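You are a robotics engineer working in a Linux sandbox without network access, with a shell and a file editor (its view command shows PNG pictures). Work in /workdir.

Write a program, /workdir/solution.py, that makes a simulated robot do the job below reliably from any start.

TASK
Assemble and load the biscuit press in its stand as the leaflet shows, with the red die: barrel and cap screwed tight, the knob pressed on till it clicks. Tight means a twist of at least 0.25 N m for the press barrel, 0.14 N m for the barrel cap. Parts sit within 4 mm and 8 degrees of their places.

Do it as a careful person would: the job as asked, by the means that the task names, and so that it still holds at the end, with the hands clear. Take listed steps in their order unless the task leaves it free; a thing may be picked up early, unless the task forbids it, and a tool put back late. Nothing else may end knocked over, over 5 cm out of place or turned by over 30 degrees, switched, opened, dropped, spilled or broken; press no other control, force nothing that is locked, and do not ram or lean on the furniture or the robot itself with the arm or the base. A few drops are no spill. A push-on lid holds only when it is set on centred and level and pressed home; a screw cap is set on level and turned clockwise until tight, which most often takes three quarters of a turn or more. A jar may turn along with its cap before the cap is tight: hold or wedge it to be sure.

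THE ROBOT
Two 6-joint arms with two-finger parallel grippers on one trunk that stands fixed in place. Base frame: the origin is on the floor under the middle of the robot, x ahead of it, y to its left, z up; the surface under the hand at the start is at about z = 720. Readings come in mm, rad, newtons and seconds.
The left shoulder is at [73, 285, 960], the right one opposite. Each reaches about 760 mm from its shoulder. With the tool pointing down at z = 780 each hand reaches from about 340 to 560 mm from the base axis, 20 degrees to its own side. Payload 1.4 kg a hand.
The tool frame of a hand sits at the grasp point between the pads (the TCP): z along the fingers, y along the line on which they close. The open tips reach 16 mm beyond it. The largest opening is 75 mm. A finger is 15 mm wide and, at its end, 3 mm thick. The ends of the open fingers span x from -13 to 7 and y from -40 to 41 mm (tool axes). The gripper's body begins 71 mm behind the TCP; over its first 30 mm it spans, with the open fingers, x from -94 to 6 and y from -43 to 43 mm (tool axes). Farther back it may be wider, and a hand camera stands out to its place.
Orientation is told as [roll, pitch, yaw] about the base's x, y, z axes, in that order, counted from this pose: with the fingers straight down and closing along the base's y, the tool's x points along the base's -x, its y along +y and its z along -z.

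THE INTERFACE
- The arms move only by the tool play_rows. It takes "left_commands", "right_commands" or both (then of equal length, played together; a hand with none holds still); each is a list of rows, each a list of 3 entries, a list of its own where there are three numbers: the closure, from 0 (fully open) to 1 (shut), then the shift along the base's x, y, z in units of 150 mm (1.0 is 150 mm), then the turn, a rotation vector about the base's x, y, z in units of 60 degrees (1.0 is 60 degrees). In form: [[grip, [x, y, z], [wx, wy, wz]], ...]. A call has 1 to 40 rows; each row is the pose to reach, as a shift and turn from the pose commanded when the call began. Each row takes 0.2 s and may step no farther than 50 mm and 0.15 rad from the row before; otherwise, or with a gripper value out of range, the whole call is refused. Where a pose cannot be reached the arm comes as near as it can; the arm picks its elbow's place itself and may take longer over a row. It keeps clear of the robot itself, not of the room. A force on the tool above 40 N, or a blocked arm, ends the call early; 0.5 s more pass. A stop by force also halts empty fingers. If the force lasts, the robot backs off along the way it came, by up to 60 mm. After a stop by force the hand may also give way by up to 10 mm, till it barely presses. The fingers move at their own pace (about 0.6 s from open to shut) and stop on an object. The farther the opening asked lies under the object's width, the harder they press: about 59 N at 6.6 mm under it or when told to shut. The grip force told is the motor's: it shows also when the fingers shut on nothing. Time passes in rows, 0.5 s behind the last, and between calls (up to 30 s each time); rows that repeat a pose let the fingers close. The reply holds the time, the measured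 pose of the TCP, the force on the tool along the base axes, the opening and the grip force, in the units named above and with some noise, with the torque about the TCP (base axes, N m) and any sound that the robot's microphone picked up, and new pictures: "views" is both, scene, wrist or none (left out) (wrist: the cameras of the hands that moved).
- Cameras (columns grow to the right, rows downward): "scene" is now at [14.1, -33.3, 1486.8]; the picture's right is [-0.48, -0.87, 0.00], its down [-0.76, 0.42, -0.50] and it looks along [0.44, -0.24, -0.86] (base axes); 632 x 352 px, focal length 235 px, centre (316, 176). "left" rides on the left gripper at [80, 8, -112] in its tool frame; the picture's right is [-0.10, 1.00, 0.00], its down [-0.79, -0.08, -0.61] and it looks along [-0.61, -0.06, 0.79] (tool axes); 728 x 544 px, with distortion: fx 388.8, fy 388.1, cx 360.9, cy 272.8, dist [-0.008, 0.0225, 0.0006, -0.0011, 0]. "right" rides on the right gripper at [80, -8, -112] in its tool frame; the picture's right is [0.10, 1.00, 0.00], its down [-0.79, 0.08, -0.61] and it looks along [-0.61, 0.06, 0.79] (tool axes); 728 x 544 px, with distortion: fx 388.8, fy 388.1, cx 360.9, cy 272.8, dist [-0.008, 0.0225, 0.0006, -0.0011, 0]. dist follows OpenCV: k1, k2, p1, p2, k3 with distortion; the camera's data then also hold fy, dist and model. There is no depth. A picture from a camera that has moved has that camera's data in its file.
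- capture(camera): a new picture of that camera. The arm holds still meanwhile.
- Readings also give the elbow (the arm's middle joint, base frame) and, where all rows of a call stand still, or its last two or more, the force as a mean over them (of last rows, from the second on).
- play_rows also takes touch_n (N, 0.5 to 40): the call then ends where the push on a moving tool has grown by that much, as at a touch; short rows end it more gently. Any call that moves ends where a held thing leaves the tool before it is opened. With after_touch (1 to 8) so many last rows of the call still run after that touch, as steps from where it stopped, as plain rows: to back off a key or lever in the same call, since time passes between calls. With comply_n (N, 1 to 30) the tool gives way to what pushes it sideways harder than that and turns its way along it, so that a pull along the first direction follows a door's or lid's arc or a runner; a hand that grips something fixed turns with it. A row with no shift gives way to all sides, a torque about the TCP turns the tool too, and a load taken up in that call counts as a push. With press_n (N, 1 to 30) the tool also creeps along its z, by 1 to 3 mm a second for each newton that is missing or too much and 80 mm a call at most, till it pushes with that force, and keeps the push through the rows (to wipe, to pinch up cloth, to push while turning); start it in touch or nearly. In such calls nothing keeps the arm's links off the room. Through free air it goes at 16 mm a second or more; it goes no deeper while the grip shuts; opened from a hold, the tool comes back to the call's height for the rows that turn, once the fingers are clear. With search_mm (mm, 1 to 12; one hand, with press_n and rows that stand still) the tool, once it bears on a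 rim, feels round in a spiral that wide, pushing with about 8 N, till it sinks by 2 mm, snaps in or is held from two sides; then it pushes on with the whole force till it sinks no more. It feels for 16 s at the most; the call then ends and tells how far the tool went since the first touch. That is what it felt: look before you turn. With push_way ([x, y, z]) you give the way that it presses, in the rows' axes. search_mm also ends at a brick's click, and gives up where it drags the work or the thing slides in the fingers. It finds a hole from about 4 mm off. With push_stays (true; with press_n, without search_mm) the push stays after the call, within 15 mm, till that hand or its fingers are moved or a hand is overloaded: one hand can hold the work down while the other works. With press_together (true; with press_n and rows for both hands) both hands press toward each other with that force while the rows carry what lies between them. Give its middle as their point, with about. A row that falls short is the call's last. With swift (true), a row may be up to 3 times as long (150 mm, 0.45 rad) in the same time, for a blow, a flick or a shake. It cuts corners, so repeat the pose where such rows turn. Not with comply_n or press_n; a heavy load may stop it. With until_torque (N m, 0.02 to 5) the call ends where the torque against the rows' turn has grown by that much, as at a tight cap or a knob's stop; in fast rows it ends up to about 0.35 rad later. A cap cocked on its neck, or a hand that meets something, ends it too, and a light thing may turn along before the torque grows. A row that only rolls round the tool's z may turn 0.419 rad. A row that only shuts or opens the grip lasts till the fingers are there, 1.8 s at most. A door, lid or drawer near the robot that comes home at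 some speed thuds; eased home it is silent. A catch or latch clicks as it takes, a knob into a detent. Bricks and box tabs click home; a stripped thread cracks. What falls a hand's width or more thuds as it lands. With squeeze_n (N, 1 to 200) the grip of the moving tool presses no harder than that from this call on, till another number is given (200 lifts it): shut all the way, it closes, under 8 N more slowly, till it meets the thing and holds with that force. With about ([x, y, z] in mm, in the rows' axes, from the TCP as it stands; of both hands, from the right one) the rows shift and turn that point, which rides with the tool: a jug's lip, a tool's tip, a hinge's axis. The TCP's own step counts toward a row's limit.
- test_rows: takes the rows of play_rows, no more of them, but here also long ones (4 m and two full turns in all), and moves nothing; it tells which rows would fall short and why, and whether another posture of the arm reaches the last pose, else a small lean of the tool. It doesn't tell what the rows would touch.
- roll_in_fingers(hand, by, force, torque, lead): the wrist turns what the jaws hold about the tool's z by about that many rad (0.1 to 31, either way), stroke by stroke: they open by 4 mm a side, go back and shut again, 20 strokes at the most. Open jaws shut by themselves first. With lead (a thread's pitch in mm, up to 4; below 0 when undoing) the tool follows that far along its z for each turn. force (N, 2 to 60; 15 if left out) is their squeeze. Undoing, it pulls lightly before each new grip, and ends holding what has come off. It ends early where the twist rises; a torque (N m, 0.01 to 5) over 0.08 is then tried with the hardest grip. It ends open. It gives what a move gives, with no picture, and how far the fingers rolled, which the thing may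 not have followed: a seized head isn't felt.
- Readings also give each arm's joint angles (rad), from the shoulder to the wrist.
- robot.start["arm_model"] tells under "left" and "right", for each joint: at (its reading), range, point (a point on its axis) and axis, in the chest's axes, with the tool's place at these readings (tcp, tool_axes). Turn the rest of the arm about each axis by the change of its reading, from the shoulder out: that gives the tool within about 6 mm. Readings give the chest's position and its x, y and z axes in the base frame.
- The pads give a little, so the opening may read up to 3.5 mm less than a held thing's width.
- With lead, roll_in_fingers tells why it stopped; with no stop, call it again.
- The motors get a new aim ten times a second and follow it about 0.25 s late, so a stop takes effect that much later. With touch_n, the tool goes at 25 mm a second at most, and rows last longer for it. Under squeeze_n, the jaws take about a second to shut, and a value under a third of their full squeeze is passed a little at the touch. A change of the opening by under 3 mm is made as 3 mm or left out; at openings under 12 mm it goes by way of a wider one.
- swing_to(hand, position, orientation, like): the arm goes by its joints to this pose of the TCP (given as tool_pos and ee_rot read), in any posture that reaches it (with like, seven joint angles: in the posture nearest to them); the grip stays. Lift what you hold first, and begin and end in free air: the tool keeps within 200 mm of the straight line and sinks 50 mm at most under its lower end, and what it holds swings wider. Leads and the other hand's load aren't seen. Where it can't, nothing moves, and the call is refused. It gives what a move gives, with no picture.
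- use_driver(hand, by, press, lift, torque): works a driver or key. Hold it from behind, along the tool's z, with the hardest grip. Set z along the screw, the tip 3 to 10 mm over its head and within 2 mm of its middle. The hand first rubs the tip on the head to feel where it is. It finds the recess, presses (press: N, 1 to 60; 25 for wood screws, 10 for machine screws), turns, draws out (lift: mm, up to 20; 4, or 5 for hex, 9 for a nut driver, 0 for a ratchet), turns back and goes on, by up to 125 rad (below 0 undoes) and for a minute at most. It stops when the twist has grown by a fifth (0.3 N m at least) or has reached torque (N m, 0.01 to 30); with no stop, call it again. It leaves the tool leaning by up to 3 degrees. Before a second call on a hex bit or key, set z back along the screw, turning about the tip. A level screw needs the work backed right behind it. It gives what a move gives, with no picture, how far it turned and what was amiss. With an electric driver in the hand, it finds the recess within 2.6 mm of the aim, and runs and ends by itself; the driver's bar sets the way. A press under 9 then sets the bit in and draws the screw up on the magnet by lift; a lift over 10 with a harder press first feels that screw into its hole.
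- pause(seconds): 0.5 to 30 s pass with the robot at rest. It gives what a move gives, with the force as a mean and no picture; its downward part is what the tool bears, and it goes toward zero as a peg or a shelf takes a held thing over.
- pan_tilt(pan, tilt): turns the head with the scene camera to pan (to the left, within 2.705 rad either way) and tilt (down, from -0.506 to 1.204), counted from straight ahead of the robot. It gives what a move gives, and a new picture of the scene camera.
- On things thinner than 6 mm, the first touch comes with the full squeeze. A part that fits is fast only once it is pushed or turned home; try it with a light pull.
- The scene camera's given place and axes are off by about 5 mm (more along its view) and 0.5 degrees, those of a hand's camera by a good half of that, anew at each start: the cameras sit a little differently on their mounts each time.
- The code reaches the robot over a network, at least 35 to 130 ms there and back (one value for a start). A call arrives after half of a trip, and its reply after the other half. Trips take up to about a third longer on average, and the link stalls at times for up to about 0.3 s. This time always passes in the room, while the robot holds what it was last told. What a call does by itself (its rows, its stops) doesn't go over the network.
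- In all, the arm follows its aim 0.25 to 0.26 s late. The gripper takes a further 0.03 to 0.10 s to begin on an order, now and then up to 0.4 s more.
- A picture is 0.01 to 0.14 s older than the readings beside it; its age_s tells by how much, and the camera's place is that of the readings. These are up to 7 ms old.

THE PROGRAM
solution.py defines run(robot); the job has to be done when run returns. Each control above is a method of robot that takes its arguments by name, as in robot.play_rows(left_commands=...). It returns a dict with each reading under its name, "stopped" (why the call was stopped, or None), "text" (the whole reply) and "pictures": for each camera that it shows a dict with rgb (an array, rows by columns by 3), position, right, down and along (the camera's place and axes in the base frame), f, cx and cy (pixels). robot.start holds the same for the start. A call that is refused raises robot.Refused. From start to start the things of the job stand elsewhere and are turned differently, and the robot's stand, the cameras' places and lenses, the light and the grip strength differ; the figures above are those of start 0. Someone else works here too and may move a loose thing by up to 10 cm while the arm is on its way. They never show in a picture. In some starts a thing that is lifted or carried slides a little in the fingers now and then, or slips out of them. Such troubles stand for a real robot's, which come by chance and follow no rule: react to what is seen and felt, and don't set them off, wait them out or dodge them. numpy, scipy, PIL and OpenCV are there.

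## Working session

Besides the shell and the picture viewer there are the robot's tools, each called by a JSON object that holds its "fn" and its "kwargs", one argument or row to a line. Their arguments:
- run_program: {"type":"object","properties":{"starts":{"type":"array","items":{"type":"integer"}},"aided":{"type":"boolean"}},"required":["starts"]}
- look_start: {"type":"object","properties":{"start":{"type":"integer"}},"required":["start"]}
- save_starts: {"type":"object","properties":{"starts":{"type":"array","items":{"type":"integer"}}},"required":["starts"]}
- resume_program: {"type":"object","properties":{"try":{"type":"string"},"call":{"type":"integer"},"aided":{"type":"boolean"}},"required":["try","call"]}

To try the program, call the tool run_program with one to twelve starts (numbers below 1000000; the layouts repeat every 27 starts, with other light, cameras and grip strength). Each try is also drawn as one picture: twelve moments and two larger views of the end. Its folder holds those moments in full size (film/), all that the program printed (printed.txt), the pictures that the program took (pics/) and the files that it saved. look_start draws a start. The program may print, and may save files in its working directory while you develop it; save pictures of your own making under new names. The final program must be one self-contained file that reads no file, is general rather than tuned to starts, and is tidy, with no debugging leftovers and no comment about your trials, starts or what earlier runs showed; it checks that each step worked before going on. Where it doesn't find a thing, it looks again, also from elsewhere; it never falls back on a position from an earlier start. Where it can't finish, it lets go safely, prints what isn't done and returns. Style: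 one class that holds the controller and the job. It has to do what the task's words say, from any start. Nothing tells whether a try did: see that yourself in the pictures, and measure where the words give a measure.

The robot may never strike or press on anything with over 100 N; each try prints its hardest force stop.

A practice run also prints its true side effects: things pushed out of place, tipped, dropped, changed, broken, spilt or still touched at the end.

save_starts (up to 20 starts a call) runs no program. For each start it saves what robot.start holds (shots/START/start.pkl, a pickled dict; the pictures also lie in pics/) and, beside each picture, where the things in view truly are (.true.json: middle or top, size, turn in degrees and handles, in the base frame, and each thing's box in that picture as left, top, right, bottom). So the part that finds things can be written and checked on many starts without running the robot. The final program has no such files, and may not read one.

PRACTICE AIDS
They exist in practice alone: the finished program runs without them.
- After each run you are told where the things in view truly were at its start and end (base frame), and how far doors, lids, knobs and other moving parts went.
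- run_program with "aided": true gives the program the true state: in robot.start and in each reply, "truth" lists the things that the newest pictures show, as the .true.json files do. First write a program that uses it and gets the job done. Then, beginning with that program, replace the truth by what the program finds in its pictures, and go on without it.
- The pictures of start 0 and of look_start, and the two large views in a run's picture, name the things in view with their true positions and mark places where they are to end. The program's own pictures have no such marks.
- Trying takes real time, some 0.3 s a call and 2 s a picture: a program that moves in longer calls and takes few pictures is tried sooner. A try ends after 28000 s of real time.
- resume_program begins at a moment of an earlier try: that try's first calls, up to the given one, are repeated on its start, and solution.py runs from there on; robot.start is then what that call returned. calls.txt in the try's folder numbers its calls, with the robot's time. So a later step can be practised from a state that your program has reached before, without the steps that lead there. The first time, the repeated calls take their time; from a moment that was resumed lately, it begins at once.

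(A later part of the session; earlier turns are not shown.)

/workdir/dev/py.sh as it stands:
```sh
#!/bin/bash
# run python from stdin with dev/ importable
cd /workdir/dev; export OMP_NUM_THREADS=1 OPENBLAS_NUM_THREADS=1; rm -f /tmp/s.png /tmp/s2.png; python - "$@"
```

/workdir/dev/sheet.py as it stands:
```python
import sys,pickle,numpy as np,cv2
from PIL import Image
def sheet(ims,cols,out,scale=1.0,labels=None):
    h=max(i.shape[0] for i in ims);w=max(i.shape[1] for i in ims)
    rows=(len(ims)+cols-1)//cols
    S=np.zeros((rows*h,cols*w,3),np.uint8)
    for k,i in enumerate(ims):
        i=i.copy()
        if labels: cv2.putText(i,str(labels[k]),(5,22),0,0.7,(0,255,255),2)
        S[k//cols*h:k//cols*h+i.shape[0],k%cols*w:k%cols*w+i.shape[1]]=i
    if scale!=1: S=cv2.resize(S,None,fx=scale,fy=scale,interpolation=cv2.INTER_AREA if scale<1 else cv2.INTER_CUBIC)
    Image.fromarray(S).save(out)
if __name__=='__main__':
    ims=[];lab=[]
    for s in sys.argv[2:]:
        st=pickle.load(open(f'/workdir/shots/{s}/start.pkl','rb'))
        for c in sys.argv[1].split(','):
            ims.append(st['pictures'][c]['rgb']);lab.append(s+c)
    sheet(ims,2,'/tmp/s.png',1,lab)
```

```bash
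cd /workdir; cat dev/src/5_finding.py; cat dev/build.py
```

```text
    # ------------------------------------------------------------ finding things

    def find_board(self):
        """Find the board and the stand with the scene camera, turning the head until both show."""
        spots = grid(np.arange(250, 700, 12), np.arange(-400, 400, 12), [BOARD_TOP])
        groups = [(spin(Z, yaw * DEG), spots) for yaw in range(-170, -10, 4)]
        for pan, tilt in ((0, 1.05), (0.3, 0.95), (-0.3, 0.95), (0, 0.8)):
            picture = self.note(self.robot.pan_tilt(pan=pan, tilt=tilt))["pictures"]["scene"]
            view = make_view(picture)
            view.eye = camera_pose(picture)
            cov = spread((10, 10, 6), (0.6, 0.6, 2.5))
            fits = [fit(view, MODELS["board"], inv(view.eye) @ frame, cov)
                    for frame in shortlist(MODELS["board"], [view], [view.free], groups, 1000.0)]
            best = max(filter(None, fits), key=lambda result: result.support, default=None)
            if best is None or best.support < GOOD_SUPPORT:
                continue
            self.believe("board", level(view.eye @ best.frame, BOARD_TOP), spread((8, 8, 0.01), (0.001, 0.001, 1)))
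            view.eye, view.doubt = inv(best.frame), best.cov
            if self.find("stand", [view]):
                return
        raise RuntimeError("the board with the stand on it was not found")

    def ground(self, spots, name=None):
        """Height of the table, the board or the stand's base under spots of the board's frame."""
        borne = BOARD_HALF + STAND_HALF.min() * (name == "stand")      # the stand may jut far over the edge
        height = np.where((abs(spots[:, :2]) < borne).all(1), 0.0, TABLE_TOP - BOARD_TOP)
        if name != "stand" and "stand" in self.things():
            local = carry(inv(self.frames["stand"]), np.c_[spots[:, :2], np.zeros(len(spots))])
            height[(abs(local[:, :2]) < STAND_HALF).all(1)] = 16
        return height

    def resting_groups(self, name, rest):
        """Candidate poses on the board, beside it and leaning over its edge, as (turn, positions)."""
        shape = MODELS[name]
        spots = grid(np.arange(-430, 420, 5.0), np.arange(-195, 240, 5.0), [0])
        ground = self.ground(spots, name)
        keyed = np.arange(0, 180, 15 if name == "ring" else 8) if shape.planes else [0]
        for yaw in keyed if rest % 180 == 0 else range(0, 360, 12):
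            turn = spin(Z, yaw * DEG) @ spin(Y, rest * DEG) @ pose(-shape.centre)
            yield turn, spots + np.outer(ground - carry(turn, shape.skin)[:, 2].min(), Z)
            for outward in (X, -X, Y, -Y) if name != "stand" else ():
                beyond = spots @ outward - abs(outward[:2]) @ BOARD_HALF
                tipped = spin(np.cross(Z, outward), (10 if rest % 180 else 20) * DEG) @ turn
                height = TABLE_TOP - BOARD_TOP - carry(tipped, shape.skin)[:, 2].min()
                yield tipped, spots[(beyond > -4) & (beyond < 28)] + height * Z

    def resting_doubt(self, name, frame, shift, yaw):
        """Covariance of a thing at rest: free to slide and turn, and to tip unless it lies flat."""
        shape = MODELS[name]
        skin, centre = carry(frame, shape.skin), carry(frame, shape.centre[None])
        gaps = skin[:, 2].min() - self.ground((skin + centre) / 2, name)
        flat = abs(gaps).max() < 1.5 and abs(lean(frame) / DEG - shape.rests).min() < 3.6
        rise, tip = (3, 7) if not flat and name != "stand" else (0.2, 0.15) if abs(frame[2, 2]) > 0.9 else (0.5, 1)
        local = adjoint(inv(frame) @ pose(centre[0]))
        return local @ spread((shift, shift, rise), (tip, tip, yaw)) @ local.T

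    def verify(self, name, frame, views):
        """Refine a candidate pose over the views, nearest first; gives its support and the pose."""
        others = [(MODELS[other], inv(self.world("board")) @ self.world(other))
                  for other in self.things() if other not in (name, "board") and self.parents[other] not in SIDE]
        views = [view for view in views if in_view(view, carry(inv(view.eye) @ frame, MODELS[name].centre[None])[0], 0)]
        cov, support, evidence = self.resting_doubt(name, frame, 4, 6), 0.0, 25.0
        for view in sorted(views, key=lambda view: norm(view.eye[:3, 3] - frame[:3, 3]))[:5]:
            back, local = inv(view.eye), adjoint(inv(frame))
            doubt = cov + 2 * local @ view.doubt @ local.T + spread(0.5, 0.5)
            result = fit(view, MODELS[name], back @ frame, doubt, [(shape, back @ at) for shape, at in others])
            if result:
                weight = result.count * ramp(result.share, 0.15, 0.45) * (300 / norm(result.frame[:3, 3])) ** 2
                support += weight * result.support * ramp(result.surprise, 60, 15)
                evidence += weight
            if result and result.support > GOOD_SUPPORT:
                gain = solve(doubt, cov).T
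                frame = frame @ nudge(gain @ twist(inv(back @ frame) @ result.frame))
                cov = cov - gain @ (doubt - result.cov) @ gain.T
        centre = carry(frame, MODELS[name].centre[None])
        clash = any(distance(shape, carry(inv(at), centre))[0] < (0 if shape is MODELS["stand"] else 12)
                    for shape, at in others)
        return (0.0 if clash else support / evidence), frame

    def likeliest(self, name, candidates):
        """The best of (support, pose) pairs; a pose counts less off the board, upset, or where it proved wrong."""
        weighed = [(0.0, None)]
        for support, frame in candidates:
            centre = carry(frame, MODELS[name].centre[None])[0]
            beyond = ramp((abs(centre[:2]) - BOARD_HALF).max(), 0, 25)
            upset = abs(lean(frame) / DEG - MODELS[name].rests[0]) > 35
            weighed.append((support * (1 - 0.12 * beyond - 0.12 * upset - 0.15 * self.doubted(name, frame)), frame))
        return max(weighed, key=lambda pair: pair[0])

    def doubted(self, name, frame):
        """Whether a thing has been believed at about this place of the board in vain."""
        return any(norm((frame - other)[:3, 3]) < 30 for other in self.phantoms[name])

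    def disbelieve(self, name):
        self.phantoms[name].append(self.frames[name])
        self.lost.add(name)

    def find(self, name, views, needed=FOUND_SUPPORT):
        """Search these views for a loose thing, and take it into the filter if it is there."""
        shape, masks = MODELS[name], [view.free.copy() for view in views]
        for (view, free), other in product(zip(views, masks), self.things()):
            if other not in (name, "board", "stand") and self.parents[other] not in SIDE:
                frame = inv(self.world("board") @ view.eye) @ self.world(other)
                cover(view, free, carry(frame, MODELS[other].skin))
        best, found = 0.0, None
        for rest in shape.rests:
            guesses = shortlist(shape, views, masks, self.resting_groups(name, rest))
            support, frame = self.likeliest(name, [self.verify(name, guess, views) for guess in guesses])
            if support > 0.6 * max(best, needed):
                rival = self.likeliest(name, self.rivals(name, frame, views))
                best, found = max((best, found), (support, frame), rival, key=lambda pair: pair[0])
            if best > SURE_SUPPORT + 0.1:
                break
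        if best > needed:
            self.believe(name, found, self.resting_doubt(name, found, 5, 5), "board")
        return best > needed

    def rivals(self, name, frame, views):
        """The lookalikes of a pose, as verify gives them."""
        return [self.verify(name, guess, views) for guess in frame @ MODELS[name].lookalikes]

    def mistaken(self, view, name):
        """Whether a lookalike of a loose thing's pose fits a picture better; it is then believed instead."""
        sight = (inv(self.frames[name]) @ view.eye)[:3, 3] - MODELS[name].centre
        if self.parents[name] != "board" or name == "barrel" and abs(sight[2]) > 0.9 * norm(sight):
            return False
        own = self.verify(name, self.frames[name], [view])[0]
        support, frame = max(self.rivals(name, self.frames[name], [view]), key=lambda pair: pair[0], default=(0, None))
        if support > own + 0.05:
            self.believe(name, frame, self.resting_doubt(name, frame, 3, 3), "board")
        return support > own + 0.05

    def look(self, hand, fingers=False):
        reply = self.send(hand, self.command[hand][None], views="wrist")
        return self.study(hand, reply["pictures"][hand], fingers)

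    def look_at(self, hand, target, reach=330, roll=0.0, fingers=False):
        """Look at a point from about this far off, with the hand rolled about this much; None if it can't."""
        swings, tilts, rolls, reaches = grid(np.array([-30, 0, 30]) * DEG, np.arange(0, 61, 10) * DEG,
                                             roll + np.array([-40, 0, 40]) * DEG, reach * np.r_[0.8, 1, 1.3, 1.7]).T
        heading = np.arctan2(*(target - shoulder(hand))[1::-1])
        tools = (pose(target) @ spin(Z, heading + swings) @ spin(Y, -tilts) @ spin(Z, rolls) @ FINGERS_DOWN
                 @ pose(-self.frames[hand, "camera"][:3, 3] - np.outer(reaches, SIGHT_LINE)))
        cost = (self.strain(hand, tools, self.opening[hand], 35) + abs(swings) + abs(tilts - 10 * DEG)
                + abs(rolls - roll) + 2 * abs(np.log(reaches / reach)))
        if not np.isfinite(cost.min()):
            return None
        try:
            self.travel(hand, tools[cost.argmin()])
        except InterruptedError as stop:
            if "out of reach" not in str(stop):
                raise
            return None
        return self.look(hand, fingers)

    def sweep(self, hand, roll=0.0, across=-50.0):
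        """Views of the half of the board on this hand's side."""
        self.park(other_hand(hand))
        spots = carry(self.world("board"), grid(-SIDE[hand] * np.r_[50, 190, 330], [across], [0]))
        return [view for spot in spots if (view := self.look_at(hand, spot, 360, roll))]

    def survey(self):
        """Calibrate both hands on the stand and find all the parts."""
        for hand in SIDE:
            self.park(hand)
        self.find_board()
        views = []
        for hand in SIDE:
            self.park(other_hand(hand))
            for roll in (0.6, -0.6):
                views.append(self.look_at(hand, self.world("stand")[:3, 3], 300, roll, fingers=True))
            views += self.sweep(hand)
        for name in MODELS:
            if name not in self.frames:
                self.find(name, list(filter(None, views)))
        return True

    def locate(self, name):
        """Find a thing anew: round its last place first, then all over the board; False if it is nowhere."""
        print(f"Looking for the {name} again.")
        last = self.world(name if name in self.frames else "board")[:3, 3] * (1, 1, 0) + BOARD_TOP * Z
        self.lost.add(name)
        for hand in SIDE:
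            self.lift(hand, BOARD_TOP + 120 - self.world(hand)[2, 3])
        hand = min(SIDE, key=lambda hand: norm(self.world(hand)[:3, 3] - last))
        self.park(other_hand(hand))
        if name in JOB and norm((last - self.world("stand")[:3, 3])[:2]) < 60 and self.due(name):
            height = self.height(name) if self.parents.get(name) == "stand" else JOB[name].rest
            if name != "plunger":       # the others sink to their places by themselves
                height = np.clip(height, JOB[name].seat, JOB[name].rest)
            if self.check_seat(hand, name, height):
                return True
        views = [self.look_at(hand, last, 330, roll) for roll in (0.6, -0.6)]
        for needed, sweep in ((SURE_SUPPORT, None), (FOUND_SUPPORT + 0.05, (0, -50)),
                              (FOUND_SUPPORT, (0.6, 60)), (FOUND_SUPPORT - 0.07, (-0.6, -110))):
            if sweep:
                views += [view for hand in SIDE for view in self.sweep(hand, *sweep)]
            self.lost |= {other for other in self.things() if self.misses[other] > 1 and other != "stand"}
            if self.find(name, list(filter(None, views)), needed):
                return True
        self.frames.pop(name, None)
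        self.parents.pop(name, None)
        self.lost.discard(name)
        return False

    def refresh(self, *needed):
        """Find the needed things if they are lost; with free hands, also any other that has left its place."""
        for name in (*needed, *MODELS):
            gone = name in self.lost or name in self.frames and self.misses[name] > 1
            if name in needed and name not in self.things() or gone and not any(map(self.held, SIDE)):
                if not self.locate(name) and name in needed:
                    raise RuntimeError(f"the {name} was not found")

import glob,sys,os,pickle,base64,zlib
src=''.join(open(f).read() for f in sorted(glob.glob('/workdir/dev/src/[0-9]*.py')))
open('/workdir/dev/main.py','w').write(src)
args=[a for a in sys.argv[1:] if ':' not in a];res=[a for a in sys.argv[1:] if ':' in a]
if args:
    if args[0]!='final': src+='\n\n'+open('/workdir/dev/harness.py').read()+'\n'+''.join(open('/workdir/dev/'+a+'.py').read() for a in args if a!='dev')
    if res:  # RUN:START:CALL -> state at an 'advance' snapshot
        run,start,call=map(int,res[0].split(':'));d=glob.glob('/workdir/runs/%03d_start%d*'%(run,start))[0]
        calls,snaps=pickle.load(open(d+'/log.pkl','rb'));k,n,a,st=[x for x in snaps if x[0] in('advance','mark') and x[1]==call][-1]
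        src+='\nRESUME=%r\n'%base64.b64encode(zlib.compress(pickle.dumps((calls[0][2],n,a,st))));print('resume',d,n,a)
    open('/workdir/solution.py','w').write(src)
```

```bash
cd /workdir; awk '$1>=470 && $1<=720' runs/049_start117/calls.txt | awk '{printf "%s:%s%s ", $1,$2,($4=="play_rows"?"":"("$4")")}'; cd dev; ./py.sh <<'E'
import glob,numpy as np
from PIL import Image
from sheet import sheet
fs=sorted(glob.glob('/workdir/runs/049_start117/pics/*.png'))
sel=[f for f in fs if 476<=int(f.split('/')[-1][:3])<=572]
print(len(sel))
sheet([np.array(Image.open(f).convert('RGB'))[::-1,::-1] for f in sel],6,'/tmp/s.png',0.42,[f.split('/')[-1][:5] for f in sel])
E
```

```text
470:1082.0 471:1082.8 472:1085.2 473:1086.0 474:1088.2 475:1089.0 476:1121.0 477:1121.7 478:1124.4 479:1125.2 480:1127.0 481:1127.7 482:1130.2 483:1132.6 484:1134.9 485:1136.4 486:1137.5(pause) 487:1138.8 488:1139.6 489:1148.6 490:1153.2 491:1153.9 492:1156.4 493:1157.6 494:1158.5 495:1160.4 496:1162.3 497:1163.1 498:1179.7 499:1180.4 500:1182.9 501:1183.7 502:1185.3 503:1186.1 504:1188.5 505:1189.5 506:1190.5(pause) 507:1191.9 508:1192.7 509:1201.6 510:1205.2 511:1206.0 512:1208.6 513:1209.7 514:1210.5 515:1211.9 516:1213.9 517:1214.7 518:1237.8 519:1242.6 520:1243.4 521:1246.0 522:1246.8 523:1248.4 524:1249.2 525:1251.7 526:1254.0 527:1256.4 528:1257.9 529:1259.0(pause) 530:1260.3 531:1261.1 532:1265.6 533:1266.3 534:1268.8 535:1270.2 536:1271.0 537:1272.0 538:1273.9 539:1274.7 540:1297.4 541:1302.0 542:1302.8 543:1305.2 544:1306.0 545:1307.6 546:1308.4 547:1310.9 548:1312.4 549:1313.4(pause) 550:1314.8 551:1315.6 552:1320.0 553:1320.7 554:1323.2 555:1324.4 556:1325.2 557:1326.2 558:1328.1 559:1328.9 560:1349.7 561:1350.4 562:1352.1 563:1353.7 564:1354.5 565:1358.2 566:1359.0 567:1366.1 568:1369.3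 569:1370.1 570:1372.1 571:1372.8 572:1375.1 573:1375.9 574:1377.3 575:1381.4 576:1382.2 577:1384.3 578:1385.1 579:1387.3 580:1388.0 581:1399.1 582:1402.4 583:1403.1 584:1404.9 585:1405.7 586:1407.6 587:1408.3 588:1410.2 589:1414.4 590:1415.2 591:1417.2 592:1417.9 593:1419.9 594:1420.7 595:1440.9 596:1445.9 597:1446.6 598:1449.0 599:1449.8 600:1451.6 601:1452.3 602:1454.8 603:1457.2 604:1459.5 605:1460.7 606:1461.8(pause) 607:1463.2 608:1463.9 609:1472.3 610:1473.1 611:1475.6 612:1478.0 613:1480.3 614:1482.3 615:1484.3 616:1486.4(pause) 617:1489.8 618:1490.5 619:1493.0 620:1495.4 621:1496.6 622:1498.6 623:1500.6(pause) 624:1504.9 625:1505.7 626:1508.2 627:1509.3 628:1511.3 629:1513.4(pause) 630:1517.0 631:1517.8 632:1520.3 633:1522.6 634:1525.0 635:1526.6 636:1528.6 637:1530.6(pause) 638:1539.6 639:1545.0 640:1545.7 641:1548.2 642:1550.6 643:1553.0 644:1554.4 645:1555.1 646:1556.1 647:1558.1 648:1558.9 649:1560.4 650:1561.1 651:1568.1 652:1568.8 653:1579.9 654:1580.6 655:1583.1 656:1583.9 657:1585.5 658:1586.3 659:1588.8 660:1591.1 661:1593.5 662:1594.5 663:1595.5(pause) 664:1596.9 665:1597.3 666:1599.4(pause) 667:1600.3 668:1602.3 669:1603.3 670:1606.1 671:1606.8(swing_to) 672:1607.6 673:1611.4 674:1612.1 675:1640.7 676:1641.5 677:1644.3 678:1645.0 679:1646.7 680:1647.5 681:1650.0 682:1652.3 683:1654.7 684:1655.7 685:1656.7(pause) 686:1658.1 687:1658.9 688:1663.8 689:1664.6 690:1667.1 691:1668.3 692:1669.0 693:1670.0 694:1672.0 695:1672.8 696:1694.8 697:1695.5 698:1698.0 699:1698.8 700:1700.4 701:1701.2 702:1703.7 703:1705.2 704:1706.2(pause) 705:1707.6 706:1708.4 707:1713.3 708:1714.1 709:1716.7 710:1717.8 711:1718.6 712:1719.6 713:1721.5 714:1722.3 715:1745.1 716:1745.9 717:1748.4 718:1749.1 719:1750.8 720:1751.6 27
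```

View /tmp/s.png

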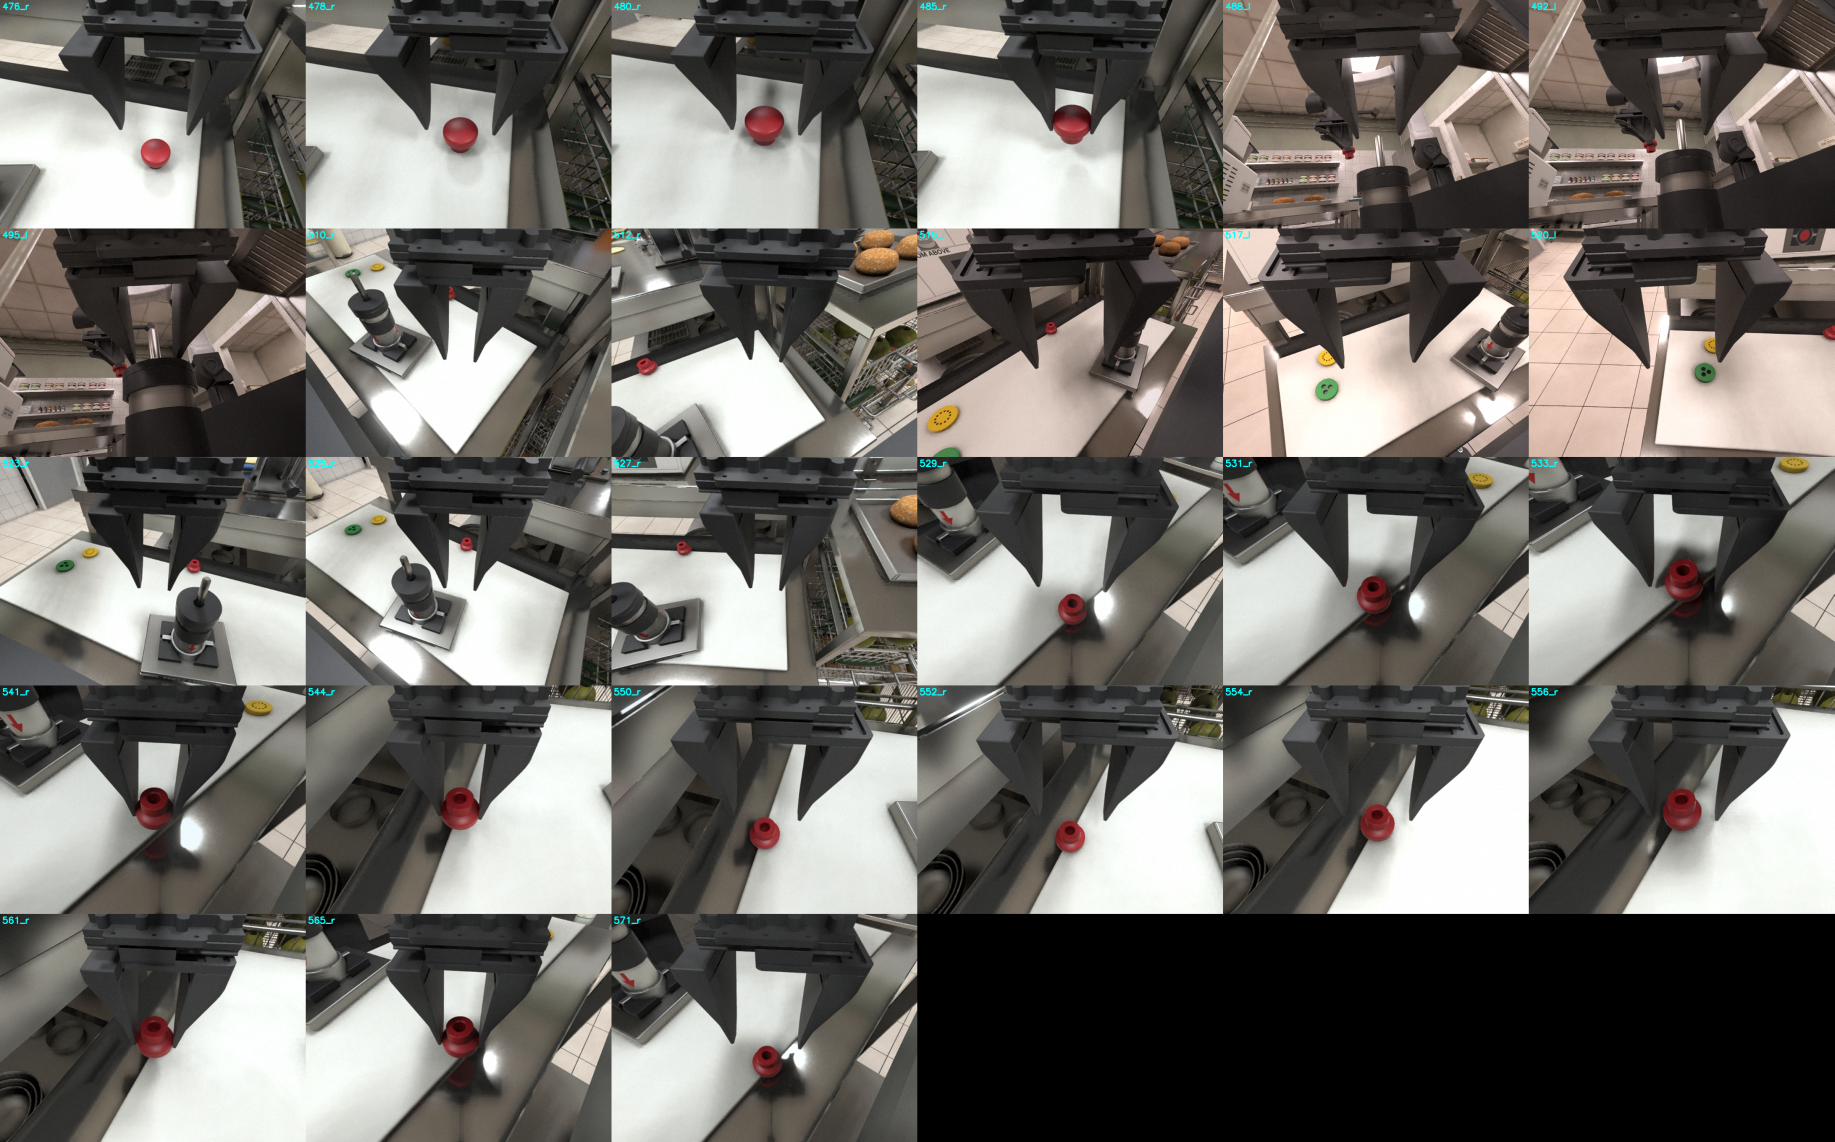

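```bash
cd /workdir/dev; ./py.sh <<'E'
import glob,numpy as np
from PIL import Image
from sheet import sheet
fs=sorted(glob.glob('/workdir/runs/049_start117/pics/*.png'))
n=lambda f:int(f.split('/')[-1][:3])
for nm,a,b in(('a',573,770),('b',771,1000)):
    sel=[f for f in fs if a<=n(f)<=b]
    print(len(sel))
    sheet([np.array(Image.open(f).convert('RGB'))[::-1,::-1] for f in sel],9,'/tmp/s%s.png'%nm,0.29,[f.split('/')[-1][:5] for f in sel])
E
```

```text
56
67
```

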